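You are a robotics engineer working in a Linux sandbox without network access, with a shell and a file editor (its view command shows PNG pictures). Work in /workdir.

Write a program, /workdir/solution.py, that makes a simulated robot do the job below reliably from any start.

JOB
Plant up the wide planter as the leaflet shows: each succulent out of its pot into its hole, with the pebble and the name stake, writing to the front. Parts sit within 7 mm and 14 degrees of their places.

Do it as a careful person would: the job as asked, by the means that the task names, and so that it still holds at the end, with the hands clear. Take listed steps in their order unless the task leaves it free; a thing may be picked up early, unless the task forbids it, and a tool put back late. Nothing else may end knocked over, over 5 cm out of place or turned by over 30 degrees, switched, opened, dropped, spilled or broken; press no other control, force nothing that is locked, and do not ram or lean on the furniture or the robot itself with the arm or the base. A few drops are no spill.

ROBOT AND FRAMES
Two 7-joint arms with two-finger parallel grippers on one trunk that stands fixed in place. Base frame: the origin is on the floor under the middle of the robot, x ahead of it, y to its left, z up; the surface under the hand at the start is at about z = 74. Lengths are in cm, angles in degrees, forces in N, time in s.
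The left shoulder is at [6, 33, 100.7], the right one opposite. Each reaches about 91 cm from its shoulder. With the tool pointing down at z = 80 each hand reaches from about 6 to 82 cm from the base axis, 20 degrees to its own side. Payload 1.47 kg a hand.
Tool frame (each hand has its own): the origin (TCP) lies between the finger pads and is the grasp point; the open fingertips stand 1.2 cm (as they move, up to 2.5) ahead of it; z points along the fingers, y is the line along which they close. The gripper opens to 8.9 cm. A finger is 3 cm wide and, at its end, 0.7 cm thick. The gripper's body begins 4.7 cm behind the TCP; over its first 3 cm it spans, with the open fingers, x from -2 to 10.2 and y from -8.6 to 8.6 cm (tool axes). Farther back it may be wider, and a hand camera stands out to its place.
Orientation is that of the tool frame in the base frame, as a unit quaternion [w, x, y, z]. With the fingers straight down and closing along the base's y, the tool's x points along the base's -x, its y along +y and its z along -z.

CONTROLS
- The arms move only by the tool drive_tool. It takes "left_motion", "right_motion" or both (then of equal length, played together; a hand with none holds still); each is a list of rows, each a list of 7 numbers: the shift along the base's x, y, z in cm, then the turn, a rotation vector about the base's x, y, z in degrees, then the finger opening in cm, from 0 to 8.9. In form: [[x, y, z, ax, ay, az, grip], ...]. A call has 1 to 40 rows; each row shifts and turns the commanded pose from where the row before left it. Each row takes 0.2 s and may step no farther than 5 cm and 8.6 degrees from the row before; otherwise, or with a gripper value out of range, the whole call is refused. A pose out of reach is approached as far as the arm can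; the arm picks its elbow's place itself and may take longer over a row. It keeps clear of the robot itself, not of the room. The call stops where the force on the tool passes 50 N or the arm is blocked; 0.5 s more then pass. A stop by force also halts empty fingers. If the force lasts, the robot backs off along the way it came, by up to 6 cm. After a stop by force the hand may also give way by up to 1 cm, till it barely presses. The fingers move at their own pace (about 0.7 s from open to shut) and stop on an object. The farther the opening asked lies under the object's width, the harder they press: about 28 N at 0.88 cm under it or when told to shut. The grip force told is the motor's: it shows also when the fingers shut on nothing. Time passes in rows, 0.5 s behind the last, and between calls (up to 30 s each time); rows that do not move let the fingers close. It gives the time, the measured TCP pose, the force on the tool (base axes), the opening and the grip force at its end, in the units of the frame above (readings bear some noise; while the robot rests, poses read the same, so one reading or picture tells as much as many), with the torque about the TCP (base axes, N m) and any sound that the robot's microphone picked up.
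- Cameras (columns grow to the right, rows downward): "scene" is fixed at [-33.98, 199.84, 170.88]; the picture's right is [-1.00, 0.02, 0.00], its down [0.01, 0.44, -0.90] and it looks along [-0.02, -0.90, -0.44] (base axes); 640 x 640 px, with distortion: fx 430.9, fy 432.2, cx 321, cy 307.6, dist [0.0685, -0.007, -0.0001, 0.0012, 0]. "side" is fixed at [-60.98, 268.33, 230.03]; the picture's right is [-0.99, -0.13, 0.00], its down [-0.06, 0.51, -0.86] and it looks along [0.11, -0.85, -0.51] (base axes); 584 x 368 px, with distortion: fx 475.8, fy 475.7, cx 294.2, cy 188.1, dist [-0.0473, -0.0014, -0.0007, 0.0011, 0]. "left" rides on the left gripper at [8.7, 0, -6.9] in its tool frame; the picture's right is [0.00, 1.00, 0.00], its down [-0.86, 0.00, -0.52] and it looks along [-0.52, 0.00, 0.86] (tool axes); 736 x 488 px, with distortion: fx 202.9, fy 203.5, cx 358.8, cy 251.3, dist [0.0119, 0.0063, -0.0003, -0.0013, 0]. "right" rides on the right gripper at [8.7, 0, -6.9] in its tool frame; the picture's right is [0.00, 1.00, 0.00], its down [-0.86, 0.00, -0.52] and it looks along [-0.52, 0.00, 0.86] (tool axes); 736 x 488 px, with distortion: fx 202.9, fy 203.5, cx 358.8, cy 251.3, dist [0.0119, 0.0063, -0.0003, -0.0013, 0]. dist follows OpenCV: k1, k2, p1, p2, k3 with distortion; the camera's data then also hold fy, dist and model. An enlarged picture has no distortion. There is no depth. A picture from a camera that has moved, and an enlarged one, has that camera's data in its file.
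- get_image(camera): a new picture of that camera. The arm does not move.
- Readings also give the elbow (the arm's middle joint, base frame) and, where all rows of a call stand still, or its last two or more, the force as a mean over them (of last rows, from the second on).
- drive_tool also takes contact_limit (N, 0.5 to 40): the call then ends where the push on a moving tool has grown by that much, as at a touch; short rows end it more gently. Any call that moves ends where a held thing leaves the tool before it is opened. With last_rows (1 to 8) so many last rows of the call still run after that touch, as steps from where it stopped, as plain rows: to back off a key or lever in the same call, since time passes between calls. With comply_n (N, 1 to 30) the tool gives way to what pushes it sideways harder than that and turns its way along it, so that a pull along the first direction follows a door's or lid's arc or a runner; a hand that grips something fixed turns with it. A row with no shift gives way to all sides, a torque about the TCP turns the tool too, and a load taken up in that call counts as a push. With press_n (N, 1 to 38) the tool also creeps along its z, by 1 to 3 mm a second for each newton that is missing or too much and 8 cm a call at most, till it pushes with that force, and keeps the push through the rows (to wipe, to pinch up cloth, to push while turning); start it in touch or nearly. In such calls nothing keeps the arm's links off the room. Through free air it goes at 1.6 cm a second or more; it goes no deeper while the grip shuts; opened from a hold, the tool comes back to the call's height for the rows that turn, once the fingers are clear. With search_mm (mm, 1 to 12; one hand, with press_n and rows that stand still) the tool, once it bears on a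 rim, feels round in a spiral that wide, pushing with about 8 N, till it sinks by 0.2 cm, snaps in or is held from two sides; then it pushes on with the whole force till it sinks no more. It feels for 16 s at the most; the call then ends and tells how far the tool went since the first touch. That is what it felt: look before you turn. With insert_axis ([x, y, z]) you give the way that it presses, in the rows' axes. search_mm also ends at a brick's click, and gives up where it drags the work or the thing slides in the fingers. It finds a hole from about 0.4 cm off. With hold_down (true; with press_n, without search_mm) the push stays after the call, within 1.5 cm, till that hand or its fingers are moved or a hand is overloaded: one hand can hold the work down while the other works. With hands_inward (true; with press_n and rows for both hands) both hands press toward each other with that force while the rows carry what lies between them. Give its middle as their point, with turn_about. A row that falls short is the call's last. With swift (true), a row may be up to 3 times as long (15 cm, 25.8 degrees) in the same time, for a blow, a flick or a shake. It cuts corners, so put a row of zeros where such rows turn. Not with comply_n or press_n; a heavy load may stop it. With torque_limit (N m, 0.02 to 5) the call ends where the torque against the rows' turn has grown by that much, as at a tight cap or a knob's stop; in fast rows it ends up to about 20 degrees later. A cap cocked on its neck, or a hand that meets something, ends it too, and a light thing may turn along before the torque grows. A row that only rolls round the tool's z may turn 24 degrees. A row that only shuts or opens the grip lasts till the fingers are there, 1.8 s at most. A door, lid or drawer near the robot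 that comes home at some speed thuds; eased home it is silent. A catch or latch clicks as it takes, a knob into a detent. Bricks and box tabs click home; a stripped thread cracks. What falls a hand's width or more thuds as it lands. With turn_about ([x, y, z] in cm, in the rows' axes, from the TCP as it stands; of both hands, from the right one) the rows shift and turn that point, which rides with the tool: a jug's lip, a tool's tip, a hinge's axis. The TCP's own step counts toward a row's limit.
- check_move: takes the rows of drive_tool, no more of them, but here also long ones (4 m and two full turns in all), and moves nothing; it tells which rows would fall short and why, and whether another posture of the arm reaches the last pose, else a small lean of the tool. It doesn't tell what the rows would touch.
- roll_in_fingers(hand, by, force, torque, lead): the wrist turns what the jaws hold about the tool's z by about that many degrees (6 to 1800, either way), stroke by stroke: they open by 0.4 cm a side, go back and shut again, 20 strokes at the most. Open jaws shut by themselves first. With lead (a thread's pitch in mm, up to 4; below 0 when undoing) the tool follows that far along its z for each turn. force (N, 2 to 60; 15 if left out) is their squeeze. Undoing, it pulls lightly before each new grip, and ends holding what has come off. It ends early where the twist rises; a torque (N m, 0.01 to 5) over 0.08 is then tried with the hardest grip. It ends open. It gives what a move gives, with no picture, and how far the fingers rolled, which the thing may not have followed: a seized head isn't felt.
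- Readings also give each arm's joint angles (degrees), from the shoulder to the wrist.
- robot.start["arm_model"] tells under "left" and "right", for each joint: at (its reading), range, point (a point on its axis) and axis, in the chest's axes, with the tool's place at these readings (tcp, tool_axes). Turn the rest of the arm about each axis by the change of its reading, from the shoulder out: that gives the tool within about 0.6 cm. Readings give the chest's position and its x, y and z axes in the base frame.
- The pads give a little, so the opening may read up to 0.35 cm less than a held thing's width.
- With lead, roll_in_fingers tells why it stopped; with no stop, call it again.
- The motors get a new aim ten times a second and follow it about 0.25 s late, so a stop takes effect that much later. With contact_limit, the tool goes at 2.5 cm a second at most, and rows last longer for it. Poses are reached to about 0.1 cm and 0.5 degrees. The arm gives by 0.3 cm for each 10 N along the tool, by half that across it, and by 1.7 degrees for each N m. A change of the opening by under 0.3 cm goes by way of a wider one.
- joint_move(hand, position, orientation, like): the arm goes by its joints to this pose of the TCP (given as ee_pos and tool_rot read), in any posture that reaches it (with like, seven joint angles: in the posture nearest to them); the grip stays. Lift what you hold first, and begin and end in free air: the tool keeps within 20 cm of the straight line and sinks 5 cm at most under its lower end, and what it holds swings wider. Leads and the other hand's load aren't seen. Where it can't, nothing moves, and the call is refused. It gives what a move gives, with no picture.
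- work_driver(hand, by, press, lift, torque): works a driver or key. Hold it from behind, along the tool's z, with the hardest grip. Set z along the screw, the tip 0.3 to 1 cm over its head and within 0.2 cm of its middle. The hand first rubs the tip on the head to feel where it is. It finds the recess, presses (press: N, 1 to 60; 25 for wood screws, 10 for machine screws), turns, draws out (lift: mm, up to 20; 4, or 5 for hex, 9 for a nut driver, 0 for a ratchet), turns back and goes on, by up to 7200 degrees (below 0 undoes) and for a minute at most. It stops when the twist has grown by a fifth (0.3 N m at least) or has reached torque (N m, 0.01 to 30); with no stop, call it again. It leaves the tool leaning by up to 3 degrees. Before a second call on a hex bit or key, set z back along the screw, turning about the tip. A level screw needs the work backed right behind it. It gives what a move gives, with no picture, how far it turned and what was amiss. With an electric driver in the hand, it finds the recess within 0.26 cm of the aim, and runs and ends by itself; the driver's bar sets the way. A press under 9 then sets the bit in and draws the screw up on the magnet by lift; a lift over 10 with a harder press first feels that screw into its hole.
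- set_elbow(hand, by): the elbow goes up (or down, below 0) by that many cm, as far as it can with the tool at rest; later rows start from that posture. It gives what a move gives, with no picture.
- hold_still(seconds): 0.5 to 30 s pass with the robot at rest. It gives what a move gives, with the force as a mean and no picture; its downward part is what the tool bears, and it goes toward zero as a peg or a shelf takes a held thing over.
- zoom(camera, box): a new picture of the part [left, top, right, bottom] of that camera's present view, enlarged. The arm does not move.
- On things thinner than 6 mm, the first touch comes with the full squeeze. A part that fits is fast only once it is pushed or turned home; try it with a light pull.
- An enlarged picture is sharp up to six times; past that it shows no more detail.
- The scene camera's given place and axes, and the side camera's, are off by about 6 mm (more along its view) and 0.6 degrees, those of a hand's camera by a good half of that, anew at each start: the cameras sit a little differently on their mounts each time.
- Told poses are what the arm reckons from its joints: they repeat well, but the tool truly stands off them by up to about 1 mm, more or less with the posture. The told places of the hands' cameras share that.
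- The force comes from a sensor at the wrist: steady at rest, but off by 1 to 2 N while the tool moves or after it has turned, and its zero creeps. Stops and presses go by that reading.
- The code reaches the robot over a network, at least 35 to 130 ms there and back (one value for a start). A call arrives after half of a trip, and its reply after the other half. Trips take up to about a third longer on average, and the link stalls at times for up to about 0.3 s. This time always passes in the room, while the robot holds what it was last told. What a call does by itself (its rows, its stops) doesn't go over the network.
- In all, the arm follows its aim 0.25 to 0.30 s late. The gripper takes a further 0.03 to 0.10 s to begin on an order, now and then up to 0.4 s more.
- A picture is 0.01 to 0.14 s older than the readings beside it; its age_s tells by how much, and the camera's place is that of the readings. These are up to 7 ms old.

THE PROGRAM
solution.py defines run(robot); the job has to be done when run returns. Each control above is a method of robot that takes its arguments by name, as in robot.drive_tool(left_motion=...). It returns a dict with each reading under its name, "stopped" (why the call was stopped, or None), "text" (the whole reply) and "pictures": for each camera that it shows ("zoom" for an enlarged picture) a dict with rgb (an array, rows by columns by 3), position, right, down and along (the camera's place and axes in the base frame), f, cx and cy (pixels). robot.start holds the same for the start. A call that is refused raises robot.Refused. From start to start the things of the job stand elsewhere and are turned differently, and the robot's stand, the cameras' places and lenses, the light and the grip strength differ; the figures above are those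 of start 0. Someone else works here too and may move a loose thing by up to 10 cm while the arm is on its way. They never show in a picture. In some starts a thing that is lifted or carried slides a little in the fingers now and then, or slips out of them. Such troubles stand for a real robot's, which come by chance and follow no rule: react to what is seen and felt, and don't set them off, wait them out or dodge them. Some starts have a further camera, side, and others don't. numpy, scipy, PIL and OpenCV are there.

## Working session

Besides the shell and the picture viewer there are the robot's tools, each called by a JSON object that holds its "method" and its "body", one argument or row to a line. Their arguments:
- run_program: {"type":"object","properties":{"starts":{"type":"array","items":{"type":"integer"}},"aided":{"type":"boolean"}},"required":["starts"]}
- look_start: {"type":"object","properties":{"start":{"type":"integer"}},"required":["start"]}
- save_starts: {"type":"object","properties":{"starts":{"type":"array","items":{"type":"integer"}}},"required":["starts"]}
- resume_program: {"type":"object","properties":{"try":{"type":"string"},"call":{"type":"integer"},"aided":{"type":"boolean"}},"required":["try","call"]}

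Start 0 reads:
time: 0.0
left_ee_pos: [39.1, 3.05, 107.31]
left_tool_rot: [0.001, 0.0, 1.0, 0.0]
left_force: [0.0, 0.0, 0.0]
left_moment: [0.0, 0.0, 0.0]
left_opening: 8.87
left_finger_force: 0.1
left_joint angles: [32.5, -6.5, 9.0, 106.6, 1.0, 79.7, -138.6]
left_elbow: [7.1, 31.29, 130.39]
right_ee_pos: [46.26, -44.29, 100.92]
right_tool_rot: [-0.001, -0.001, 1.0, 0.0]
right_force: [0.0, 0.0, 0.0]
right_moment: [0.0, 0.0, 0.0]
right_opening: 8.87
right_finger_force: 0.0
right_joint angles: [-75.0, -19.6, 52.5, 121.4, 16.2, 71.7, 150.6]
right_elbow: [8.2, -25.29, 129.39]
chest position: [0.01, 0.01, 100.7]
chest axes: [[1.0, -0.0002, 0.0], [0.0002, 1.0, 0.0], [0.0, 0.0, 1.0]]
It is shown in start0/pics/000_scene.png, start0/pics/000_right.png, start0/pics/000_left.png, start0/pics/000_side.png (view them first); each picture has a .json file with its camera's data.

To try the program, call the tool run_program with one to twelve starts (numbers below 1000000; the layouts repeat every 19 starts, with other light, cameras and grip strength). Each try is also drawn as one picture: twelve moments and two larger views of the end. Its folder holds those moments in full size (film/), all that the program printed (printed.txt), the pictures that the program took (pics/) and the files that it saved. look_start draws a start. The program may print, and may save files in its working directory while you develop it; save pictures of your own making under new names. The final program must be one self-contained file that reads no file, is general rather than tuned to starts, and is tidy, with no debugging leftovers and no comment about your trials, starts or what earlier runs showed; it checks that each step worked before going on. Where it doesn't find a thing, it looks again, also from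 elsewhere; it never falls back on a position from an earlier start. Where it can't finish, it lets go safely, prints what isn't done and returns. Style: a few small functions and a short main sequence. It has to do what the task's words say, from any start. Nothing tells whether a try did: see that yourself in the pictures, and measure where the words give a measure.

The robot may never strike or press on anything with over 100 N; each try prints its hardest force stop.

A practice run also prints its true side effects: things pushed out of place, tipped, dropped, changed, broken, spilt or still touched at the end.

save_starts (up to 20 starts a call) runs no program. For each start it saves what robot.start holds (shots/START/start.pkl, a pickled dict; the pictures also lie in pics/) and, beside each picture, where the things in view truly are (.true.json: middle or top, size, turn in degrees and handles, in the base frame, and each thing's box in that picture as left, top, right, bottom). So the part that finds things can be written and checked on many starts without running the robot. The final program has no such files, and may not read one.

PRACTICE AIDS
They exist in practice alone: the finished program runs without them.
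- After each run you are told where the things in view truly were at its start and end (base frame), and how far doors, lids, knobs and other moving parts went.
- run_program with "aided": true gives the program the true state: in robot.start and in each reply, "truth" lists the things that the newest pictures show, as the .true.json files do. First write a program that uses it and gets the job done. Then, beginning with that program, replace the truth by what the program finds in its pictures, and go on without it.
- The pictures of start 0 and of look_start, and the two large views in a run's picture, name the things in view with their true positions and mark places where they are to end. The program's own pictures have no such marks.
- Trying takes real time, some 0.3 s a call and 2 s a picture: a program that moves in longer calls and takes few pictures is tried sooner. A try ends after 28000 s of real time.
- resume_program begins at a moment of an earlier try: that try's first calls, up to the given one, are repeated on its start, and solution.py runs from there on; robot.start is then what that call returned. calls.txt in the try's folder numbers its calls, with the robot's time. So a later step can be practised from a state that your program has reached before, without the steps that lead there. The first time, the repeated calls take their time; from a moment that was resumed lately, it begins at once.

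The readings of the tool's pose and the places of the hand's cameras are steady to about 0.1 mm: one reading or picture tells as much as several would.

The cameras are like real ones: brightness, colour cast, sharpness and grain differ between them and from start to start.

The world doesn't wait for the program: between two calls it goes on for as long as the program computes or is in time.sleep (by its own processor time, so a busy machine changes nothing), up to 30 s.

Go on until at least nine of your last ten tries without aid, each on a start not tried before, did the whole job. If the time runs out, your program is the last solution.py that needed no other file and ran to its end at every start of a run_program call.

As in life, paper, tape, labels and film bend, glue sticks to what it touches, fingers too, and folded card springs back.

```bash
cd /workdir; ls -laR . | head -50; for f in start0/pics/*.json; do echo $f; cat $f; echo; done; nproc; free -g; python3 -V
```

```text
.:
total 16
drwxr-xr-x  4 agent agent 4096 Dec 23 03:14 .
drwxr-xr-x 22 root  root  4096 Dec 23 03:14 ..
drwxr-xr-x  2 agent agent 4096 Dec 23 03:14 pics
drwxr-xr-x  3 agent agent 4096 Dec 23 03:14 start0

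./pics:
total 8
drwxr-xr-x 2 agent agent 4096 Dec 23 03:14 .
drwxr-xr-x 4 agent agent 4096 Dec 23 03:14 ..

./start0:
total 12
drwxr-xr-x 3 agent agent 4096 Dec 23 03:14 .
drwxr-xr-x 4 agent agent 4096 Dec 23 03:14 ..
drwxr-xr-x 2 agent agent 4096 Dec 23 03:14 pics

./start0/pics:
total 1908
drwxr-xr-x 2 agent agent   4096 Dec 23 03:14 .
drwxr-xr-x 3 agent agent   4096 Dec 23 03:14 ..
-rw-r--r-- 1 agent agent    271 Jan  1  1970 000_left.json
-rw-r--r-- 1 agent agent 412721 Jan  1  1970 000_left.png
-rw-r--r-- 1 agent agent    273 Jan  1  1970 000_right.json
-rw-r--r-- 1 agent agent 545006 Jan  1  1970 000_right.png
-rw-r--r-- 1 agent agent    276 Jan  1  1970 000_scene.json
-rw-r--r-- 1 agent agent 595085 Jan  1  1970 000_scene.png
-rw-r--r-- 1 agent agent    279 Jan  1  1970 000_side.json
-rw-r--r-- 1 agent agent 367203 Jan  1  1970 000_side.png
start0/pics/000_left.json
{"position": [30.44, 3.03, 114.22], "right": [-0.0024, 1.0, 0.0001], "down": [0.8548, 0.0019, 0.5191], "along": [0.5191, 0.0013, -0.8548], "f": 202.9, "cx": 358.8, "cy": 251.3, "fy": 203.5, "dist": [0.0119, 0.0063, -0.0003, -0.0013, 0], "model": "radial", "age_s": 0.125}
start0/pics/000_right.json
{"position": [37.64, -44.32, 107.9], "right": [-0.0028, 1.0, -0.0001], "down": [0.8568, 0.0026, 0.5156], "along": [0.5156, 0.0014, -0.8568], "f": 202.9, "cx": 358.8, "cy": 251.3, "fy": 203.5, "dist": [0.0119, 0.0063, -0.0003, -0.0013, 0], "model": "radial", "age_s": 0.116}
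start0/pics/000_scene.json
{"position": [-33.98, 199.84, 170.88], "right": [-0.9998, 0.0213, 0.0], "down": [0.0093, 0.4377, -0.8991], "along": [-0.0191, -0.8989, -0.4378], "f": 430.9, "cx": 321.0, "cy": 307.6, "fy": 432.2, "dist": [0.0685, -0.007, -0.0001, 0.0012, 0], "model": "radial", "age_s": 0.128}
start0/pics/000_side.json
{"position": [-60.98, 268.33, 230.03], "right": [-0.9921, -0.1252, 0.0], "down": [-0.0642, 0.5088, -0.8585], "along": [0.1075, -0.8517, -0.5128], "f": 475.8, "cx": 294.2, "cy": 188.1, "fy": 475.7, "dist": [-0.0473, -0.0014, -0.0007, 0.0011, 0], "model": "radial", "age_s": 0.117}
2
               total        used        free      shared  buff/cache   available
Mem:               3           0           3           0           0           3
Swap:              0           0           0
Python 3.13.15
```

View /workdir/start0/pics/000_scene.png

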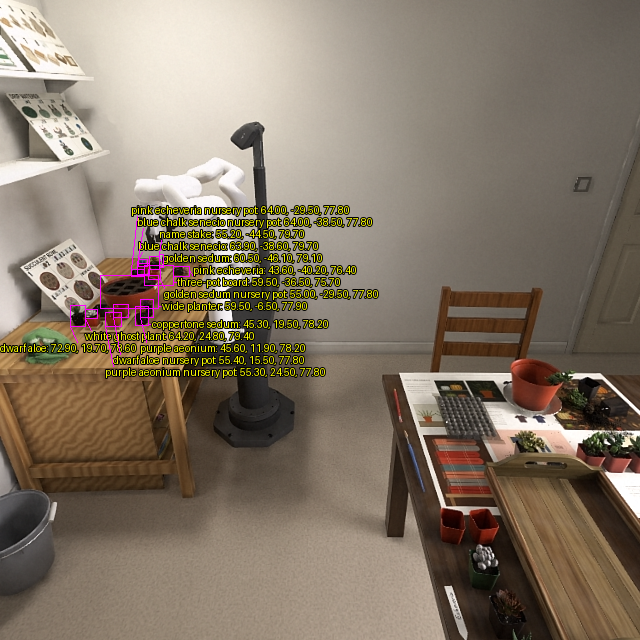

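View /workdir/start0/pics/000_right.png

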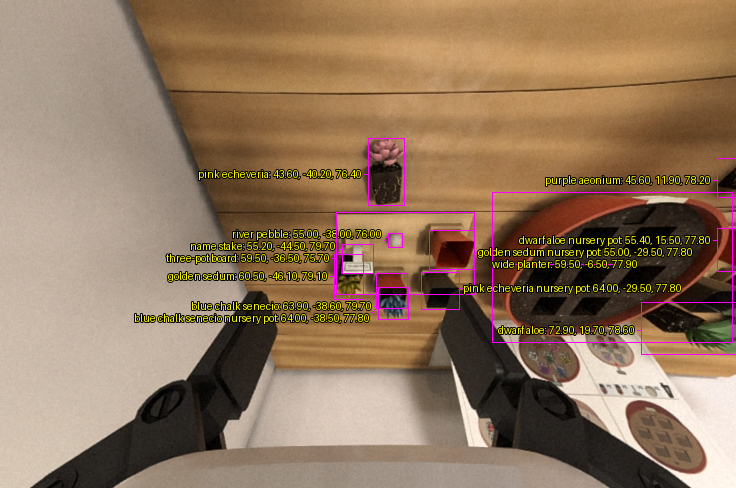

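View /workdir/start0/pics/000_left.png

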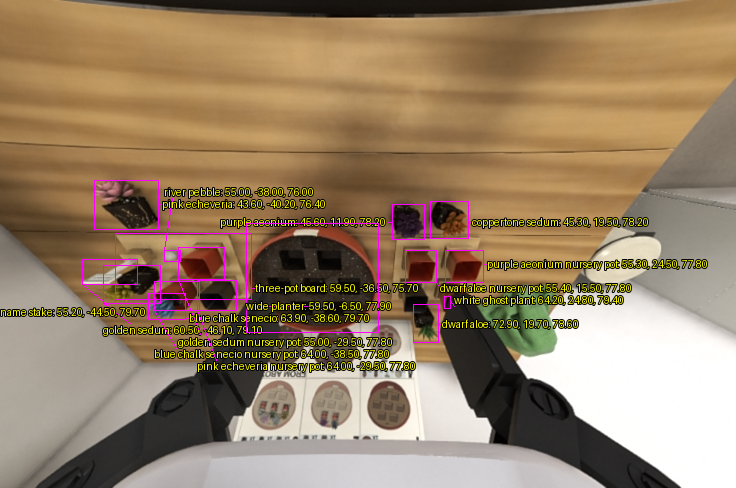

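View /workdir/start0/pics/000_side.png

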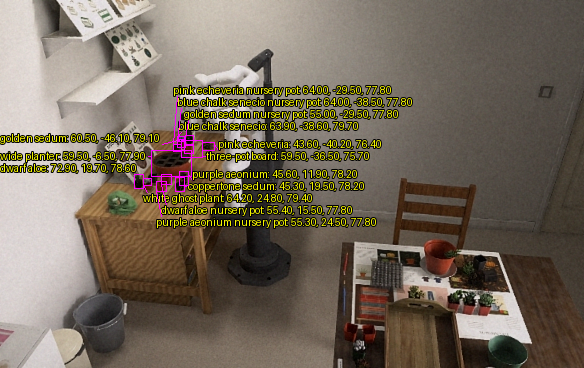

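{"method": "save_starts", "body": {
  "starts": [0,1,2,3,4,5,6,7,8,9,10,11,12,13,14,15,16,17,18]
}}

```text
shots/0: start.pkl, pics/000_scene.true.json, pics/000_right.true.json, pics/000_left.true.json, pics/000_side.true.json
shots/1: start.pkl, pics/000_scene.true.json, pics/000_right.true.json, pics/000_left.true.json, pics/000_side.true.json
shots/2: start.pkl, pics/000_scene.true.json, pics/000_right.true.json, pics/000_left.true.json, pics/000_side.true.json
shots/3: start.pkl, pics/000_scene.true.json, pics/000_right.true.json, pics/000_left.true.json, pics/000_side.true.json
shots/4: start.pkl, pics/000_scene.true.json, pics/000_right.true.json, pics/000_left.true.json, pics/000_side.true.json
shots/5: start.pkl, pics/000_scene.true.json, pics/000_right.true.json, pics/000_left.true.json, pics/000_side.true.json
shots/6: start.pkl, pics/000_scene.true.json, pics/000_right.true.json, pics/000_left.true.json, pics/000_side.true.json
shots/7: start.pkl, pics/000_scene.true.json, pics/000_right.true.json, pics/000_left.true.json, pics/000_side.true.json
shots/8: start.pkl, pics/000_scene.true.json, pics/000_right.true.json, pics/000_left.true.json, pics/000_side.true.json
shots/9: start.pkl, pics/000_scene.true.json, pics/000_right.true.json, pics/000_left.true.json, pics/000_side.true.json
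shots/10: start.pkl, pics/000_scene.true.json, pics/000_right.true.json, pics/000_left.true.json, pics/000_side.true.json
shots/11: start.pkl, pics/000_scene.true.json, pics/000_right.true.json, pics/000_left.true.json, pics/000_side.true.json
shots/12: start.pkl, pics/000_scene.true.json, pics/000_right.true.json, pics/000_left.true.json, pics/000_side.true.json
shots/13: start.pkl, pics/000_scene.true.json, pics/000_right.true.json, pics/000_left.true.json, pics/000_side.true.json
shots/14: start.pkl, pics/000_scene.true.json, pics/000_right.true.json, pics/000_left.true.json, pics/000_side.true.json
shots/15: start.pkl, pics/000_scene.true.json, pics/000_right.true.json, pics/000_left.true.json, pics/000_side.true.json
shots/16: start.pkl, pics/000_scene.true.json, pics/000_right.true.json, pics/000_left.true.json, pics/000_side.true.json
shots/17: start.pkl, pics/000_scene.true.json, pics/000_right.true.json, pics/000_left.true.json, pics/000_side.true.json
shots/18: start.pkl, pics/000_scene.true.json, pics/000_right.true.json, pics/000_left.true.json, pics/000_side.true.json
```

```bash
cd /workdir; ls shots/0 shots/0/pics; for c in scene right left; do echo $c; cat shots/0/pics/000_$c.true.json; echo; done; python3 -c "
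import pickle
d=pickle.load(open('shots/0/start.pkl','rb'))
for k,v in d.items():
    if k=='pictures':
        for c,p in v.items(): print(c,{a:(b if a!='rgb' else b.shape) for a,b in p.items()})
    else: print(k,repr(v))
"; pip list 2>/dev/null; which gcc g++ cc
```

```text
shots/0:
pics
start.pkl

shots/0/pics:
000_left.json
000_left.png
000_left.true.json
000_right.json
000_right.png
000_right.true.json
000_scene.json
000_scene.png
000_scene.true.json
000_side.json
000_side.png
000_side.true.json
scene
{"time_s": 0.0, "things": [{"name": "white ghost plant", "centre": [64.2, 24.8, 79.4], "size": [4.7, 4.5, 8.4], "yaw": -89.0, "tilt": 0, "foot_top_z": [75.2, 83.6], "box": [85, 309, 97, 318]}, {"name": "coppertone sedum", "centre": [45.3, 19.5, 78.2], "size": [4.4, 5.0, 8.4], "yaw": -105.0, "tilt": 0, "foot_top_z": [74.0, 82.4], "box": [135, 306, 148, 325]}, {"name": "purple aeonium", "centre": [45.6, 11.9, 78.2], "size": [5.1, 5.2, 8.3], "yaw": -94.0, "tilt": 0, "foot_top_z": [74.0, 82.3], "box": [140, 299, 153, 317]}, {"name": "dwarf aloe", "centre": [72.9, 19.7, 78.6], "size": [4.9, 4.3, 9.2], "yaw": 90.0, "tilt": 0, "foot_top_z": [74.0, 83.2], "box": [70, 305, 85, 326]}, {"name": "pink echeveria", "centre": [43.6, -40.2, 76.4], "size": [5.0, 5.3, 8.3], "yaw": -83.0, "tilt": 85, "foot_top_z": [73.3, 79.4], "box": [173, 266, 189, 276]}, {"name": "blue chalk senecio", "centre": [63.9, -38.6, 79.7], "size": [4.4, 4.5, 9.0], "yaw": -90.0, "tilt": 0, "foot_top_z": [75.2, 84.2], "box": [138, 259, 147, 266]}, {"name": "golden sedum", "centre": [60.5, -46.1, 79.1], "size": [4.6, 4.5, 8.4], "yaw": 161.0, "tilt": 0, "foot_top_z": [74.9, 83.3], "box": [149, 256, 159, 269]}, {"name": "name stake", "centre": [55.2, -44.5, 79.7], "size": [4.4, 0.3, 9.6], "yaw": -90.0, "tilt": 3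, "foot_top_z": [74.9, 84.5], "box": [159, 254, 163, 267]}, {"name": "river pebble", "centre": [55.0, -38.0, 76.0], "size": [2.4, 2.4, 2.2], "yaw": -90.0, "tilt": 0, "foot_top_z": [74.9, 77.1]}, {"name": "golden sedum nursery pot", "centre": [55.0, -29.5, 77.8], "size": [5.1, 5.1, 5.8], "yaw": -90.0, "tilt": 0, "foot_top_z": [74.9, 80.7], "box": [148, 269, 160, 279]}, {"name": "blue chalk senecio nursery pot", "centre": [64.0, -38.5, 77.8], "size": [5.1, 5.1, 5.8], "yaw": -90.0, "tilt": 0, "foot_top_z": [74.9, 80.7], "box": [137, 263, 149, 274]}, {"name": "three-pot board", "centre": [59.5, -36.5, 75.7], "size": [23.0, 18.0, 3.5], "yaw": -90.0, "tilt": 0, "foot_top_z": [74.0, 77.5], "box": [144, 265, 173, 285]}, {"name": "pink echeveria nursery pot", "centre": [64.0, -29.5, 77.8], "size": [5.1, 5.1, 5.8], "yaw": -90.0, "tilt": 0, "foot_top_z": [74.9, 80.7], "box": [131, 269, 144, 276]}, {"name": "dwarf aloe nursery pot", "centre": [55.4, 15.5, 77.8], "size": [5.1, 5.1, 5.8], "yaw": -89.0, "tilt": 0, "foot_top_z": [74.9, 80.7], "box": [113, 304, 128, 317]}, {"name": "wide planter", "centre": [59.5, -6.5, 77.9], "size": [26.2, 26.2, 7.9], "yaw": -90.0, "tilt": 0, "foot_top_z": [74.0, 81.9], "box": [100, 275, 158, 308]}, {"name": "purple aeonium nursery pot", "centre": [55.3, 24.5, 77.8], "size": [5.1, 5.1, 5.8], "yaw": -89.0, "tilt": 0, "foot_top_z": [74.9, 80.7], "box": [105, 312, 121, 326]}]}
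right
{"time_s": 0.0, "things": [{"name": "white ghost plant", "centre": [64.2, 24.8, 79.4], "size": [4.7, 4.5, 8.4], "yaw": -89.0, "tilt": 0, "foot_top_z": [75.2, 83.6]}, {"name": "coppertone sedum", "centre": [45.3, 19.5, 78.2], "size": [4.4, 5.0, 8.4], "yaw": -105.0, "tilt": 0, "foot_top_z": [74.0, 82.4]}, {"name": "purple aeonium", "centre": [45.6, 11.9, 78.2], "size": [5.1, 5.2, 8.3], "yaw": -94.0, "tilt": 0, "foot_top_z": [74.0, 82.3], "box": [717, 158, 768, 197]}, {"name": "dwarf aloe", "centre": [72.9, 19.7, 78.6], "size": [4.9, 4.3, 9.2], "yaw": 90.0, "tilt": 0, "foot_top_z": [74.0, 83.2], "box": [641, 302, 736, 354]}, {"name": "pink echeveria", "centre": [43.6, -40.2, 76.4], "size": [5.0, 5.3, 8.3], "yaw": -83.0, "tilt": 85, "foot_top_z": [73.3, 79.4], "box": [368, 138, 404, 205]}, {"name": "blue chalk senecio", "centre": [63.9, -38.6, 79.7], "size": [4.4, 4.5, 9.0], "yaw": -90.0, "tilt": 0, "foot_top_z": [75.2, 84.2], "box": [378, 287, 408, 319]}, {"name": "golden sedum", "centre": [60.5, -46.1, 79.1], "size": [4.6, 4.5, 8.4], "yaw": 161.0, "tilt": 0, "foot_top_z": [74.9, 83.3], "box": [334, 254, 363, 299]}, {"name": "name stake", "centre": [55.2, -44.5, 79.7], "size": [4.4, 0.3, 9.6], "yaw": -90.0, "tilt": 3, "foot_top_z": [74.9, 84.5], "box": [342, 244, 373, 273]}, {"name": "river pebble", "centre": [55.0, -38.0, 76.0], "size": [2.4, 2.4, 2.2], "yaw": -90.0, "tilt": 0, "foot_top_z": [74.9, 77.1], "box": [388, 233, 402, 247]}, {"name": "golden sedum nursery pot", "centre": [55.0, -29.5, 77.8], "size": [5.1, 5.1, 5.8], "yaw": -90.0, "tilt": 0, "foot_top_z": [74.9, 80.7], "box": [429, 230, 474, 269]}, {"name": "blue chalk senecio nursery pot", "centre": [64.0, -38.5, 77.8], "size": [5.1, 5.1, 5.8], "yaw": -90.0, "tilt": 0, "foot_top_z": [74.9, 80.7], "box": [376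, 273, 407, 308]}, {"name": "three-pot board", "centre": [59.5, -36.5, 75.7], "size": [23.0, 18.0, 3.5], "yaw": -90.0, "tilt": 0, "foot_top_z": [74.0, 77.5], "box": [336, 212, 474, 294]}, {"name": "pink echeveria nursery pot", "centre": [64.0, -29.5, 77.8], "size": [5.1, 5.1, 5.8], "yaw": -90.0, "tilt": 0, "foot_top_z": [74.9, 80.7], "box": [421, 272, 459, 309]}, {"name": "dwarf aloe nursery pot", "centre": [55.4, 15.5, 77.8], "size": [5.1, 5.1, 5.8], "yaw": -89.0, "tilt": 0, "foot_top_z": [74.9, 80.7], "box": [717, 228, 765, 271]}, {"name": "wide planter", "centre": [59.5, -6.5, 77.9], "size": [26.2, 26.2, 7.9], "yaw": -90.0, "tilt": 0, "foot_top_z": [74.0, 81.9], "box": [492, 192, 732, 342]}, {"name": "purple aeonium nursery pot", "centre": [55.3, 24.5, 77.8], "size": [5.1, 5.1, 5.8], "yaw": -89.0, "tilt": 0, "foot_top_z": [74.9, 80.7]}]}
left
{"time_s": 0.0, "things": [{"name": "white ghost plant", "centre": [64.2, 24.8, 79.4], "size": [4.7, 4.5, 8.4], "yaw": -89.0, "tilt": 0, "foot_top_z": [75.2, 83.6], "box": [444, 296, 450, 308]}, {"name": "coppertone sedum", "centre": [45.3, 19.5, 78.2], "size": [4.4, 5.0, 8.4], "yaw": -105.0, "tilt": 0, "foot_top_z": [74.0, 82.4], "box": [430, 201, 468, 238]}, {"name": "purple aeonium", "centre": [45.6, 11.9, 78.2], "size": [5.1, 5.2, 8.3], "yaw": -94.0, "tilt": 0, "foot_top_z": [74.0, 82.3], "box": [392, 204, 424, 239]}, {"name": "dwarf aloe", "centre": [72.9, 19.7, 78.6], "size": [4.9, 4.3, 9.2], "yaw": 90.0, "tilt": 0, "foot_top_z": [74.0, 83.2], "box": [413, 304, 438, 342]}, {"name": "pink echeveria", "centre": [43.6, -40.2, 76.4], "size": [5.0, 5.3, 8.3], "yaw": -83.0, "tilt": 85, "foot_top_z": [73.3, 79.4], "box": [94, 180, 158, 229]}, {"name": "blue chalk senecio", "centre": [63.9, -38.6, 79.7], "size": [4.4, 4.5, 9.0], "yaw":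 -90.0, "tilt": 0, "foot_top_z": [75.2, 84.2], "box": [148, 293, 185, 319]}, {"name": "golden sedum", "centre": [60.5, -46.1, 79.1], "size": [4.6, 4.5, 8.4], "yaw": 161.0, "tilt": 0, "foot_top_z": [74.9, 83.3], "box": [103, 265, 160, 303]}, {"name": "name stake", "centre": [55.2, -44.5, 79.7], "size": [4.4, 0.3, 9.6], "yaw": -90.0, "tilt": 3, "foot_top_z": [74.9, 84.5], "box": [82, 259, 137, 284]}, {"name": "river pebble", "centre": [55.0, -38.0, 76.0], "size": [2.4, 2.4, 2.2], "yaw": -90.0, "tilt": 0, "foot_top_z": [74.9, 77.1], "box": [164, 250, 180, 261]}, {"name": "golden sedum nursery pot", "centre": [55.0, -29.5, 77.8], "size": [5.1, 5.1, 5.8], "yaw": -90.0, "tilt": 0, "foot_top_z": [74.9, 80.7], "box": [178, 247, 224, 279]}, {"name": "blue chalk senecio nursery pot", "centre": [64.0, -38.5, 77.8], "size": [5.1, 5.1, 5.8], "yaw": -90.0, "tilt": 0, "foot_top_z": [74.9, 80.7], "box": [154, 281, 199, 310]}, {"name": "three-pot board", "centre": [59.5, -36.5, 75.7], "size": [23.0, 18.0, 3.5], "yaw": -90.0, "tilt": 0, "foot_top_z": [74.0, 77.5], "box": [115, 233, 251, 299]}, {"name": "pink echeveria nursery pot", "centre": [64.0, -29.5, 77.8], "size": [5.1, 5.1, 5.8], "yaw": -90.0, "tilt": 0, "foot_top_z": [74.9, 80.7], "box": [197, 280, 236, 310]}, {"name": "dwarf aloe nursery pot", "centre": [55.4, 15.5, 77.8], "size": [5.1, 5.1, 5.8], "yaw": -89.0, "tilt": 0, "foot_top_z": [74.9, 80.7], "box": [405, 250, 436, 282]}, {"name": "wide planter", "centre": [59.5, -6.5, 77.9], "size": [26.2, 26.2, 7.9], "yaw": -90.0, "tilt": 0, "foot_top_z": [74.0, 81.9], "box": [246, 223, 378, 332]}, {"name": "purple aeonium nursery pot", "centre": [55.3, 24.5, 77.8], "size": [5.1, 5.1, 5.8], "yaw": -89.0, "tilt": 0, "foot_top_z": [74.9, 80.7], "box": [445, 250, 483, 282]}]}
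stopped None
text 'time: 0.0\nleft_ee_pos: [39.1, 3.05, 107.31]\nleft_tool_rot: [0.001, 0.0, 1.0, 0.0]\nleft_force: [0.0, 0.0, 0.0]\nleft_moment: [0.0, 0.0, 0.0]\nleft_opening: 8.87\nleft_finger_force: 0.1\nleft_joint angles: [32.5, -6.5, 9.0, 106.6, 1.0, 79.7, -138.6]\nleft_elbow: [7.1, 31.29, 130.39]\nright_ee_pos: [46.26, -44.29, 100.92]\nright_tool_rot: [-0.001, -0.001, 1.0, 0.0]\nright_force: [0.0, 0.0, 0.0]\nright_moment: [0.0, 0.0, 0.0]\nright_opening: 8.87\nright_finger_force: 0.0\nright_joint angles: [-75.0, -19.6, 52.5, 121.4, 16.2, 71.7, 150.6]\nright_elbow: [8.2, -25.29, 129.39]\nchest position: [0.01, 0.01, 100.7]\nchest axes: [[1.0, -0.0002, 0.0], [0.0002, 1.0, 0.0], [0.0, 0.0, 1.0]]'
time 0.0
left_ee_pos [39.1, 3.05, 107.31]
left_tool_rot [0.001, 0.0, 1.0, 0.0]
left_force [0.0, 0.0, 0.0]
left_moment [0.0, 0.0, 0.0]
left_opening 8.87
left_finger_force 0.1
left_joint angles [32.5, -6.5, 9.0, 106.6, 1.0, 79.7, -138.6]
left_elbow [7.1, 31.29, 130.39]
right_ee_pos [46.26, -44.29, 100.92]
right_tool_rot [-0.001, -0.001, 1.0, 0.0]
right_force [0.0, 0.0, 0.0]
right_moment [0.0, 0.0, 0.0]
right_opening 8.87
right_finger_force 0.0
right_joint angles [-75.0, -19.6, 52.5, 121.4, 16.2, 71.7, 150.6]
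right_elbow [8.2, -25.29, 129.39]
chest position [0.01, 0.01, 100.7]
chest axes [[1.0, -0.0002, 0.0], [0.0002, 1.0, 0.0], [0.0, 0.0, 1.0]]
scene {'position': array([-33.98, 199.84, 170.88]), 'right': array([-0.9998,  0.0213,  0.    ]), 'down': array([ 0.0093,  0.4377, -0.8991]), 'along': array([-0.0191, -0.8989, -0.4378]), 'f': 430.9, 'cx': 321.0, 'cy': 307.6, 'fy': 432.2, 'dist': array([ 0.0685, -0.007 , -0.0001,  0.0012,  0.    ]), 'model': 'radial', 'age_s': 0.128, 'rgb': (640, 640, 3)}
right {'position': array([ 37.64, -44.32, 107.9 ]), 'right': array([-2.8e-03,  1.0e+00, -1.0e-04]), 'down': array([0.8568, 0.0026, 0.5156]), 'along': array([ 0.5156,  0.0014, -0.8568]), 'f': 202.9, 'cx': 358.8, 'cy': 251.3, 'fy': 203.5, 'dist': array([ 0.0119,  0.0063, -0.0003, -0.0013,  0.    ]), 'model': 'radial', 'age_s': 0.116, 'rgb': (488, 736, 3)}
left {'position': array([ 30.44,   3.03, 114.22]), 'right': array([-2.4e-03,  1.0e+00,  1.0e-04]), 'down': array([0.8548, 0.0019, 0.5191]), 'along': array([ 0.5191,  0.0013, -0.8548]), 'f': 202.9, 'cx': 358.8, 'cy': 251.3, 'fy': 203.5, 'dist': array([ 0.0119,  0.0063, -0.0003, -0.0013,  0.    ]), 'model': 'radial', 'age_s': 0.125, 'rgb': (488, 736, 3)}
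side {'position': array([-60.98, 268.33, 230.03]), 'right': array([-0.9921, -0.1252,  0.    ]), 'down': array([-0.0642,  0.5088, -0.8585]), 'along': array([ 0.1075, -0.8517, -0.5128]), 'f': 475.8, 'cx': 294.2, 'cy': 188.1, 'fy': 475.7, 'dist': array([-0.0473, -0.0014, -0.0007,  0.0011,  0.    ]), 'model': 'radial', 'age_s': 0.117, 'rgb': (368, 584, 3)}
arm_model {'left': {'at': [32.54, -6.53, 9.02, 106.64, 0.95, 79.72, -138.63], 'range': [[-175.0, 175.0], [-116.0, 118.0], [-175.0, 175.0], [-3.0, 181.0], [-175.0, 175.0], [-95.0, 178.0], [-175.0, 175.0]], 'point': [[6.0, 33.0, 0.0], [6.0, 33.0, 0.0], [3.19, 34.79, 29.11], [7.09, 31.33, 29.7], [33.34, 8.06, 31.27], [33.34, 8.06, 31.27], [39.07, 3.04, 21.58]], 'axis': [[0.0, 0.0, -1.0], [0.5379, 0.843, 0.0], [0.0959, -0.0612, -0.9935], [0.6626, 0.7488, 0.0178], [-0.7392, 0.6499, 0.1768], [0.6605, 0.7508, 0.0015], [-0.0022, 0.0, 1.0]], 'slides': [False, False, False, False, False, False, False], 'tcp': [39.1, 3.04, 6.6], 'tool_axes': [[-1.0, -0.0006, -0.0022], [-0.0006, 1.0, 0.0], [0.0022, 0.0, -1.0]]}, 'right': {'at': [-74.97, -19.6, 52.52, 121.36, 16.24, 71.67, 150.56], 'range': [[-175.0, 175.0], [-116.0, 118.0], [-175.0, 175.0], [-3.0, 181.0], [-175.0, 175.0], [-95.0, 178.0], [-175.0, 175.0]], 'point': [[6.0, -33.0, 0.0], [6.0, -33.0, 0.0], [3.45, -23.51, 27.6], [8.25, -25.33, 28.67], [39.68, -40.54, 24.91], [39.68, -40.54, 24.91], [46.29, -44.27, 15.2]], 'axis': [[0.0, 0.0, 1.0], [0.9658, 0.2593, 0.0], [-0.087, 0.3241, 0.942], [0.3938, 0.8798, -0.2663], [0.8267, -0.4656, -0.3159], [0.4905, 0.8715, -0.001], [-0.0017, -0.0001, -1.0]], 'slides': [False, False, False, False, False, False, False], 'tcp': [46.26, -44.27, 0.22], 'tool_axes': [[-1.0, -0.0011, 0.0017], [-0.0011, 1.0, -0.0001], [-0.0017, -0.0001, -1.0]]}}which: no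 gcc in (/usr/local/sbin:/usr/local/bin:/usr/sbin:/usr/bin:/sbin:/bin)
which: no g++ in (/usr/local/sbin:/usr/local/bin:/usr/sbin:/usr/bin:/sbin:/bin)
which: no cc in (/usr/local/sbin:/usr/local/bin:/usr/sbin:/usr/bin:/sbin:/bin)
```

```bash
cd /workdir; python3 -c "
import pickle,json
for s in range(19):
    d=pickle.load(open(f'shots/{s}/start.pkl','rb'))
    print('==',s,d['left_ee_pos'],d['right_ee_pos'],d['left_tool_rot'],d['chest position'],list(d['pictures']), d['pictures']['left']['f'],d['pictures']['left']['rgb'].shape,d['pictures']['scene']['position'])
    t=json.load(open(f'shots/{s}/pics/000_scene.true.json'))
    for x in t['things']:
        print('  ',x['name'].ljust(32),x['centre'],x['size'],x['yaw'],x['tilt'],x['foot_top_z'],{k:v for k,v in x.items() if k not in ('name','centre','size','yaw','tilt','foot_top_z','box')} or '')
" > /tmp/all.txt; head -150 /tmp/all.txt; python3 -c "
import cv2,scipy,numpy,PIL;print(cv2.__version__,scipy.__version__,numpy.__version__,PIL.__version__)
import pkgutil;print([m.name for m in pkgutil.iter_modules() if 'site-packages' in str(m.module_finder)])"
```

```text
== 0 [39.1, 3.05, 107.31] [46.26, -44.29, 100.92] [0.001, 0.0, 1.0, 0.0] [0.01, 0.01, 100.7] ['scene', 'right', 'left', 'side'] 202.9 (488, 736, 3) [-33.98 199.84 170.88]
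   white ghost plant                [64.2, 24.8, 79.4] [4.7, 4.5, 8.4] -89.0 0 [75.2, 83.6] 
   coppertone sedum                 [45.3, 19.5, 78.2] [4.4, 5.0, 8.4] -105.0 0 [74.0, 82.4] 
   purple aeonium                   [45.6, 11.9, 78.2] [5.1, 5.2, 8.3] -94.0 0 [74.0, 82.3] 
   dwarf aloe                       [72.9, 19.7, 78.6] [4.9, 4.3, 9.2] 90.0 0 [74.0, 83.2] 
   pink echeveria                   [43.6, -40.2, 76.4] [5.0, 5.3, 8.3] -83.0 85 [73.3, 79.4] 
   blue chalk senecio               [63.9, -38.6, 79.7] [4.4, 4.5, 9.0] -90.0 0 [75.2, 84.2] 
   golden sedum                     [60.5, -46.1, 79.1] [4.6, 4.5, 8.4] 161.0 0 [74.9, 83.3] 
   name stake                       [55.2, -44.5, 79.7] [4.4, 0.3, 9.6] -90.0 3 [74.9, 84.5] 
   river pebble                     [55.0, -38.0, 76.0] [2.4, 2.4, 2.2] -90.0 0 [74.9, 77.1] 
   golden sedum nursery pot         [55.0, -29.5, 77.8] [5.1, 5.1, 5.8] -90.0 0 [74.9, 80.7] 
   blue chalk senecio nursery pot   [64.0, -38.5, 77.8] [5.1, 5.1, 5.8] -90.0 0 [74.9, 80.7] 
   three-pot board                  [59.5, -36.5, 75.7] [23.0, 18.0, 3.5] -90.0 0 [74.0, 77.5] 
   pink echeveria nursery pot       [64.0, -29.5, 77.8] [5.1, 5.1, 5.8] -90.0 0 [74.9, 80.7] 
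   dwarf aloe nursery pot           [55.4, 15.5, 77.8] [5.1, 5.1, 5.8] -89.0 0 [74.9, 80.7] 
   wide planter                     [59.5, -6.5, 77.9] [26.2, 26.2, 7.9] -90.0 0 [74.0, 81.9] 
   purple aeonium nursery pot       [55.3, 24.5, 77.8] [5.1, 5.1, 5.8] -89.0 0 [74.9, 80.7] 
== 1 [42.17, 19.04, 102.4] [42.71, -17.79, 106.52] [-0.001, 0.001, 1.0, 0.0] [0.0, -0.01, 100.68] ['scene', 'right', 'left', 'side'] 202.9 (488, 736, 3) [-75.31 201.42 168.44]
   white ghost plant                [63.1, 34.7, 79.4] [4.7, 4.5, 8.4] -91.0 0 [75.2, 83.6] 
   coppertone sedum                 [71.3, 30.2, 78.2] [4.4, 5.0, 8.4] -180.0 0 [74.0, 82.4] 
   purple aeonium                   [52.3, 44.1, 78.2] [5.1, 5.2, 8.3] 83.0 0 [74.0, 82.3] 
   dwarf aloe                       [43.1, 18.6, 76.1] [4.9, 4.3, 9.2] -62.0 86 [73.6, 78.6] 
   pink echeveria                   [44.4, -30.8, 76.2] [5.0, 5.3, 8.3] 14.0 82 [73.1, 79.2] 
   blue chalk senecio               [61.0, -42.1, 78.5] [4.4, 4.5, 9.0] 28.0 0 [74.0, 83.0] 
   golden sedum                     [73.0, -22.0, 78.2] [4.6, 4.5, 8.4] 20.0 0 [74.0, 82.4] 
   name stake                       [55.2, -34.5, 79.7] [4.4, 0.3, 9.6] -90.0 3 [74.9, 84.5] 
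   river pebble                     [55.0, -28.0, 76.0] [2.4, 2.4, 2.2] -90.0 0 [74.9, 77.1] 
   dwarf aloe nursery pot           [54.0, 25.7, 77.8] [5.1, 5.1, 5.8] -91.0 0 [74.9, 80.7] 
   golden sedum nursery pot         [55.0, -19.5, 77.8] [5.1, 5.1, 5.8] -90.0 0 [74.9, 80.7] 
   purple aeonium nursery pot       [54.2, 34.7, 77.8] [5.1, 5.1, 5.8] -91.0 0 [74.9, 80.7] 
   coppertone sedum nursery pot     [63.0, 25.5, 77.8] [5.1, 5.1, 5.8] -91.0 0 [74.9, 80.7] 
   four-pot board                   [58.6, 30.1, 75.1] [18.0, 18.0, 2.3] -91.0 0 [74.0, 76.3] 
   wide planter                     [59.5, 3.5, 77.9] [26.2, 26.2, 7.9] -90.0 0 [74.0, 81.9] 
   pink echeveria nursery pot       [64.0, -19.5, 77.8] [5.1, 5.1, 5.8] -90.0 0 [74.9, 80.7] 
== 2 [43.78, 14.96, 101.74] [41.19, -21.08, 106.71] [-0.001, 0.001, 1.0, 0.0] [-0.01, -0.02, 100.7] ['scene', 'right', 'left', 'side'] 202.9 (488, 736, 3) [-12.25 210.56 169.4 ]
   white ghost plant                [64.0, 35.7, 79.4] [4.7, 4.5, 8.4] -90.0 0 [75.2, 83.6] 
   coppertone sedum                 [73.1, 32.9, 78.2] [4.4, 5.0, 8.4] 146.0 0 [74.0, 82.4] 
   purple aeonium                   [54.5, 46.6, 76.3] [5.1, 5.2, 8.3] 98.0 86 [73.5, 79.2] 
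   dwarf aloe                       [47.9, 32.4, 78.6] [4.9, 4.3, 9.2] -160.0 0 [74.0, 83.2] 
   pink echeveria                   [48.2, -36.8, 78.2] [5.0, 5.3, 8.3] -105.0 0 [74.0, 82.3] 
   blue chalk senecio               [47.8, -28.0, 78.5] [4.4, 4.5, 9.0] 93.0 0 [74.0, 83.0] 
   golden sedum                     [66.2, -36.1, 79.1] [4.6, 4.5, 8.4] 41.0 0 [74.9, 83.3] 
   name stake                       [55.2, -34.5, 79.7] [4.4, 0.3, 9.6] -90.0 3 [74.9, 84.5] 
   river pebble                     [55.0, -28.0, 76.0] [2.4, 2.4, 2.2] -90.0 0 [74.9, 77.1] 
   dwarf aloe nursery pot           [55.0, 26.5, 77.8] [5.1, 5.1, 5.8] -90.0 0 [74.9, 80.7] 
   wide planter                     [59.5, 3.5, 77.9] [26.2, 26.2, 7.9] -90.0 0 [74.0, 81.9] 
   golden sedum nursery pot         [55.0, -19.5, 77.8] [5.1, 5.1, 5.8] -90.0 0 [74.9, 80.7] 
   coppertone sedum nursery pot     [64.0, 26.5, 77.8] [5.1, 5.1, 5.8] -90.0 0 [74.9, 80.7] 
   purple aeonium nursery pot       [55.0, 35.5, 77.8] [5.1, 5.1, 5.8] -90.0 0 [74.9, 80.7] 
   four-pot board                   [59.5, 31.0, 75.1] [18.0, 18.0, 2.3] -90.0 0 [74.0, 76.3] 
   pink echeveria nursery pot       [64.0, -19.5, 77.8] [5.1, 5.1, 5.8] -90.0 0 [74.9, 80.7] 
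== 3 [35.12, 60.61, 111.22] [41.28, -20.95, 108.54] [0.001, 0.0, 1.0, 0.001] [0.01, -0.01, 100.71] ['scene', 'right', 'left', 'side'] 202.9 (488, 736, 3) [ 86.04 150.69 131.18]
   white ghost plant                [64.5, 41.4, 79.4] [4.7, 4.5, 8.4] -94.0 0 [75.2, 83.6] 
   coppertone sedum                 [70.8, 27.7, 78.2] [4.4, 5.0, 8.4] 47.0 0 [74.0, 82.4] 
   purple aeonium                   [45.1, 38.7, 78.2] [5.1, 5.2, 8.3] -23.0 0 [74.0, 82.3] 
   dwarf aloe                       [54.9, 32.8, 79.8] [4.9, 4.3, 9.2] -94.0 0 [75.2, 84.4] 
   pink echeveria                   [45.5, -26.5, 78.2] [5.0, 5.3, 8.3] -127.0 0 [74.0, 82.3] 
   blue chalk senecio               [60.9, -36.3, 78.5] [4.4, 4.5, 9.0] 134.0 0 [74.0, 83.0] 
   golden sedum                     [50.0, -35.4, 78.2] [4.6, 4.5, 8.4] -144.0 0 [74.0, 82.4] 
   name stake                       [55.9, -30.2, 79.7] [4.4, 0.3, 9.6] -89.0 3 [74.9, 84.5] 
   river pebble                     [55.5, -23.7, 76.0] [2.4, 2.4, 2.2] -89.0 0 [74.9, 77.1] 
   golden sedum nursery pot         [55.3, -15.2, 77.8] [5.1, 5.1, 5.8] -89.0 0 [74.9, 80.7] 
   three-pot board                  [59.9, -22.1, 75.7] [23.0, 18.0, 3.5] -89.0 0 [74.0, 77.5] 
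   blue chalk senecio nursery pot   [64.5, -24.0, 77.8] [5.1, 5.1, 5.8] -89.0 0 [74.9, 80.7] 
   pink echeveria nursery pot       [64.3, -15.0, 77.8] [5.1, 5.1, 5.8] -89.0 0 [74.9, 80.7] 
   purple aeonium nursery pot       [55.5, 41.8, 77.8] [5.1, 5.1, 5.8] -94.0 0 [74.9, 80.7] 
== 4 [37.56, 57.68, 108.14] [56.4, -27.81, 100.35] [0.0, 0.0, 1.0, 0.0] [-0.01, -0.0, 100.68] ['scene', 'right', 'left', 'side'] 202.9 (488, 736, 3) [-76.56 206.24 137.35]
   white ghost plant                [69.0, 30.7, 79.4] [4.7, 4.5, 8.4] -90.0 0 [75.2, 83.6] 
   coppertone sedum                 [57.5, 39.5, 78.2] [4.4, 5.0, 8.4] -40.0 0 [74.0, 82.4] 
   purple aeonium                   [51.2, 25.5, 78.2] [5.1, 5.2, 8.3] -8.0 0 [74.0, 82.3] 
   dwarf aloe                       [75.6, 21.3, 78.6] [4.9, 4.3, 9.2] 80.0 0 [74.0, 83.2] 
   pink echeveria                   [69.2, -24.3, 79.4] [5.0, 5.3, 8.3] -90.0 0 [75.2, 83.5] 
   blue chalk senecio               [52.9, -28.6, 78.5] [4.4, 4.5, 9.0] 20.0 0 [74.0, 83.0] 
   golden sedum                     [78.2, -30.6, 78.2] [4.6, 4.5, 8.4] 89.0 0 [74.0, 82.4] 
   name stake                       [60.2, -39.5, 79.7] [4.4, 0.3, 9.6] -90.0 3 [74.9, 84.5] 
   river pebble                     [60.0, -33.0, 76.0] [2.4, 2.4, 2.2] -90.0 0 [74.9, 77.1] 
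   golden sedum nursery pot         [60.0, -24.5, 77.8] [5.1, 5.1, 5.8] -90.0 0 [74.9, 80.7] 
   pink echeveria nursery pot       [69.0, -24.5, 77.8] [5.1, 5.1, 5.8] -90.0 0 [74.9, 80.7] 
   blue chalk senecio nursery pot   [69.0, -33.5, 77.8] [5.1, 5.1, 5.8] -90.0 0 [74.9, 80.7] 
   three-pot board                  [64.5, -31.5, 75.7] [23.0, 18.0, 3.5] -90.0 0 [74.0, 77.5] 
   wide planter                     [64.5, -1.5, 77.9] [26.2, 26.2, 7.9] -90.0 0 [74.0, 81.9] 
   greenhouse roof board            [60.0, -30.5, 56.3] [26.0, 33.0, 1.7] -90.0 0 [55.5, 57.2] 
== 5 [42.05, 19.39, 105.0] [42.21, -18.94, 107.73] [0.0, -0.001, 1.0, -0.002] [0.01, 0.0, 100.71] ['scene', 'right', 'left', 'side'] 202.9 (488, 736, 3) [-64.37 247.92 180.78]
   white ghost plant                [63.8, 41.4, 79.4] [4.7, 4.5, 8.4] -88.0 0 [75.2, 83.6] 
   coppertone sedum                 [45.2, 35.2, 78.2] [4.4, 5.0, 8.4] -56.0 0 [74.0, 82.4] 
   purple aeonium                   [71.3, 40.3, 78.2] [5.1, 5.2, 8.3] 112.0 0 [74.0, 82.3] 
   dwarf aloe                       [49.9, 22.5, 76.2] [4.9, 4.3, 9.2] -107.0 86 [73.3, 79.0] 
   pink echeveria                   [44.5, -36.7, 76.2] [5.0, 5.3, 8.3] 30.0 82 [73.1, 79.2] 
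   blue chalk senecio               [61.3, -37.0, 78.5] [4.4, 4.5, 9.0] -104.0 0 [74.0, 83.0] 
   golden sedum                     [55.6, -7.5, 78.6] [4.6, 4.5, 8.4] 98.0 18 [73.9, 83.3] 
   name stake                       [55.2, -29.5, 79.7] [4.4, 0.3, 9.6] -90.0 3 [74.9, 84.5] 
   river pebble                     [55.9, -24.4, 76.0] [2.4, 2.4, 2.2] 167.0 0 [74.9, 77.1] 
   dwarf aloe nursery pot           [55.3, 31.9, 77.8] [5.1, 5.1, 5.8] -88.0 0 [74.9, 80.7] 
   golden sedum nursery pot         [55.0, -14.5, 77.8] [5.1, 5.1, 5.8] -90.0 0 [74.9, 80.7] 
   wide planter                     [59.5, 8.5, 77.9] [26.2, 26.2, 7.9] -90.0 0 [74.0, 81.9] 
   purple aeonium nursery pot       [54.9, 40.9, 77.8] [5.1, 5.1, 5.8] -88.0 0 [74.9, 80.7] 
   three-pot board                  [59.5, -21.5, 75.7] [23.0, 18.0, 3.5] -90.0 0 [74.0, 77.5] 
   pink echeveria nursery pot       [64.0, -14.5, 77.8] [5.1, 5.1, 5.8] -90.0 0 [74.9, 80.7] 
   blue chalk senecio nursery pot   [64.0, -23.5, 77.8] [5.1, 5.1, 5.8] -90.0 0 [74.9, 80.7] 
== 6 [34.09, 61.53, 109.9] [41.65, -20.22, 104.3] [-0.001, 0.001, 1.0, 0.001] [-0.0, -0.01, 100.7] ['scene', 'right', 'left', 'side'] 202.9 (488, 736, 3) [-106.16  289.63  177.11]
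   white ghost plant                [72.6, 40.7, 79.4] [4.7, 4.5, 8.4] -88.0 0 [75.2, 83.6] 
   coppertone sedum                 [73.2, 31.6, 79.4] [4.4, 5.0, 8.4] -88.0 0 [75.2, 83.6] 
   purple aeonium                   [51.8, 42.9, 76.2] [5.1, 5.2, 8.3] -2.0 81 [73.0, 79.3] 
   dwarf aloe                       [82.5, 35.6, 78.6] [4.9, 4.3, 9.2] 179.0 0 [74.0, 83.2] 
   pink echeveria                   [55.7, -14.8, 78.2] [5.0, 5.3, 8.3] -67.0 0 [74.0, 82.3] 
   blue chalk senecio               [57.3, -31.4, 78.5] [4.4, 4.5, 9.0] 113.0 0 [74.0, 83.0] 
   golden sedum                     [63.3, -38.4, 78.2] [4.6, 4.5, 8.4] 84.0 0 [74.0, 82.4] 
   name stake                       [66.4, -30.2, 79.7] [4.4, 0.3, 9.6] -89.0 3 [74.9, 84.5] 
   river pebble                     [66.1, -23.7, 76.0] [2.4, 2.4, 2.2] -89.0 0 [74.9, 77.1] 
   golden sedum nursery pot         [66.0, -15.2, 77.8] [5.1, 5.1, 5.8] -89.0 0 [74.9, 80.7] 
   three-pot board                  [70.6, -22.1, 75.7] [23.0, 18.0, 3.5] -89.0 0 [74.0, 77.5] 
   blue chalk senecio nursery pot   [75.1, -24.1, 77.8] [5.1, 5.1, 5.8] -89.0 0 [74.9, 80.7] 
   pink echeveria nursery pot       [75.0, -15.1, 77.8] [5.1, 5.1, 5.8] -89.0 0 [74.9, 80.7] 
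== 7 [35.92, 15.73, 108.97] [43.0, -17.08, 106.24] [0.001, 0.0, 1.0, 0.0] [-0.01, -0.0, 100.68] ['scene', 'right', 'left', 'side'] 202.9 (488, 736, 3) [-42.97 211.27 166.46]
   white ghost plant                [64.0, 35.7, 79.4] [4.7, 4.5, 8.4] -90.0 0 [75.2, 83.6] 
   coppertone sedum                 [73.9, 29.9, 78.2] [4.4, 5.0, 8.4] -120.0 0 [74.0, 82.4] 
   purple aeonium                   [46.8, 30.7, 78.2] [5.1, 5.2, 8.3] 54.0 0 [74.0, 82.3] 
   dwarf aloe                       [52.9, 19.2, 78.9] [4.9, 4.3, 9.2] -12.0 19 [73.9, 83.9] 
   pink echeveria                   [47.6, -21.8, 78.2] [5.0, 5.3, 8.3] -85.0 0 [74.0, 82.3] 
   blue chalk senecio               [46.0, -31.8, 78.5] [4.4, 4.5, 9.0] 48.0 0 [74.0, 83.0] 
   golden sedum                     [71.6, -30.9, 78.2] [4.6, 4.5, 8.4] -37.0 0 [74.0, 82.4] 
   name stake                       [55.2, -34.5, 79.7] [4.4, 0.3, 9.6] -90.0 3 [74.9, 84.5] 
   river pebble                     [55.0, -28.0, 76.0] [2.4, 2.4, 2.2] -90.0 0 [74.9, 77.1] 
   golden sedum nursery pot         [55.0, -19.5, 77.8] [5.1, 5.1, 5.8] -90.0 0 [74.9, 80.7] 
   pink echeveria nursery pot       [64.0, -19.5, 77.8] [5.1, 5.1, 5.8] -90.0 0 [74.9, 80.7] 
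   three-pot board                  [59.5, -26.5, 75.7] [23.0, 18.0, 3.5] -90.0 0 [74.0, 77.5] 
   blue chalk senecio nursery pot   [64.0, -28.5, 77.8] [5.1, 5.1, 5.8] -90.0 0 [74.9, 80.7] 
   dwarf aloe nursery pot           [55.0, 26.5, 77.8] [5.1, 5.1, 5.8] -90.0 0 [74.9, 80.7] 
   wide planter                     [59.5, 3.5, 77.9] [26.2, 26.2, 7.9] -90.0 0 [74.0, 81.9] 
   purple aeonium nursery pot       [55.0, 35.5, 77.8] [5.1, 5.1, 5.8] -90.0 0 [74.9, 80.7] 
== 8 [43.67, 15.37, 102.71] [42.96, -27.94, 111.22] [-0.001, 0.0, 1.0, 0.002] [0.0, 0.02, 100.7] ['scene', 'right', 'left', 'side'] 202.9 (488, 736, 3) [-45.51 248.49 133.17]
   white ghost plant                [69.9, 26.7, 79.4] [4.7, 4.5, 8.4] -95.0 0 [75.2, 83.6] 
   coppertone sedum                 [71.6, 10.4, 78.2] [4.4, 5.0, 8.4] -100.0 0 [74.0, 82.4] 
   purple aeonium                   [54.3, 33.2, 78.2] [5.1, 5.2, 8.3] -82.0 0 [74.0, 82.3] 
   dwarf aloe                       [46.5, 13.4, 76.1] [4.9, 4.3, 9.2] -70.0 86 [73.6, 78.6] 
   pink echeveria                   [77.4, -42.6, 78.2] [5.0, 5.3, 8.3] 82.0 0 [74.0, 82.3] 
   blue chalk senecio               [69.3, -54.1, 76.2] [4.4, 4.5, 9.0] -161.0 86 [73.6, 78.8] 
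   golden sedum                     [48.3, -32.0, 76.2] [4.6, 4.5, 8.4] 74.0 86 [73.6, 78.8] 
   name stake                       [60.2, -44.5, 79.7] [4.4, 0.3, 9.6] -90.0 3 [74.9, 84.5] 
   river pebble                     [60.0, -38.0, 76.0] [2.4, 2.4, 2.2] -90.0 0 [74.9, 77.1] 
   dwarf aloe nursery pot           [60.2, 18.3, 77.8] [5.1, 5.1, 5.8] -95.0 0 [74.9, 80.7] 
   purple aeonium nursery pot       [60.9, 27.3, 77.8] [5.1, 5.1, 5.8] -95.0 0 [74.9, 80.7] 
   coppertone sedum nursery pot     [69.1, 17.6, 77.8] [5.1, 5.1, 5.8] -95.0 0 [74.9, 80.7] 
   four-pot board                   [65.0, 22.4, 75.1] [18.0, 18.0, 2.3] -95.0 0 [74.0, 76.3] 
   golden sedum nursery pot         [60.0, -29.5, 77.8] [5.1, 5.1, 5.8] -90.0 0 [74.9, 80.7] 
   white ghost plant nursery pot    [69.9, 26.5, 77.8] [5.1, 5.1, 5.8] -95.0 0 [74.9, 80.7] 
   wide planter                     [64.5, -6.5, 77.9] [26.2, 26.2, 7.9] -90.0 0 [74.0, 81.9] 
== 9 [50.14, 9.38, 101.17] [21.26, -58.11, 106.86] [-0.001, 0.0, 1.0, 0.0] [-0.01, 0.0, 100.71] ['scene', 'right', 'left', 'side'] 202.9 (488, 736, 3) [-32.63 242.24 145.81]
   white ghost plant                [74.0, 20.7, 79.4] [4.7, 4.5, 8.4] -90.0 0 [75.2, 83.6] 
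   coppertone sedum                 [82.3, 22.8, 78.2] [4.4, 5.0, 8.4] 51.0 0 [74.0, 82.4] 
4.12.0 1.16.1 2.3.5 12.3.0
['OpenGL', 'PIL', 'absl', 'etils', 'fsspec', 'glfw', 'importlib_resources', 'mujoco', 'numpy', 'scipy', 'typing_extensions', 'zipp']
```

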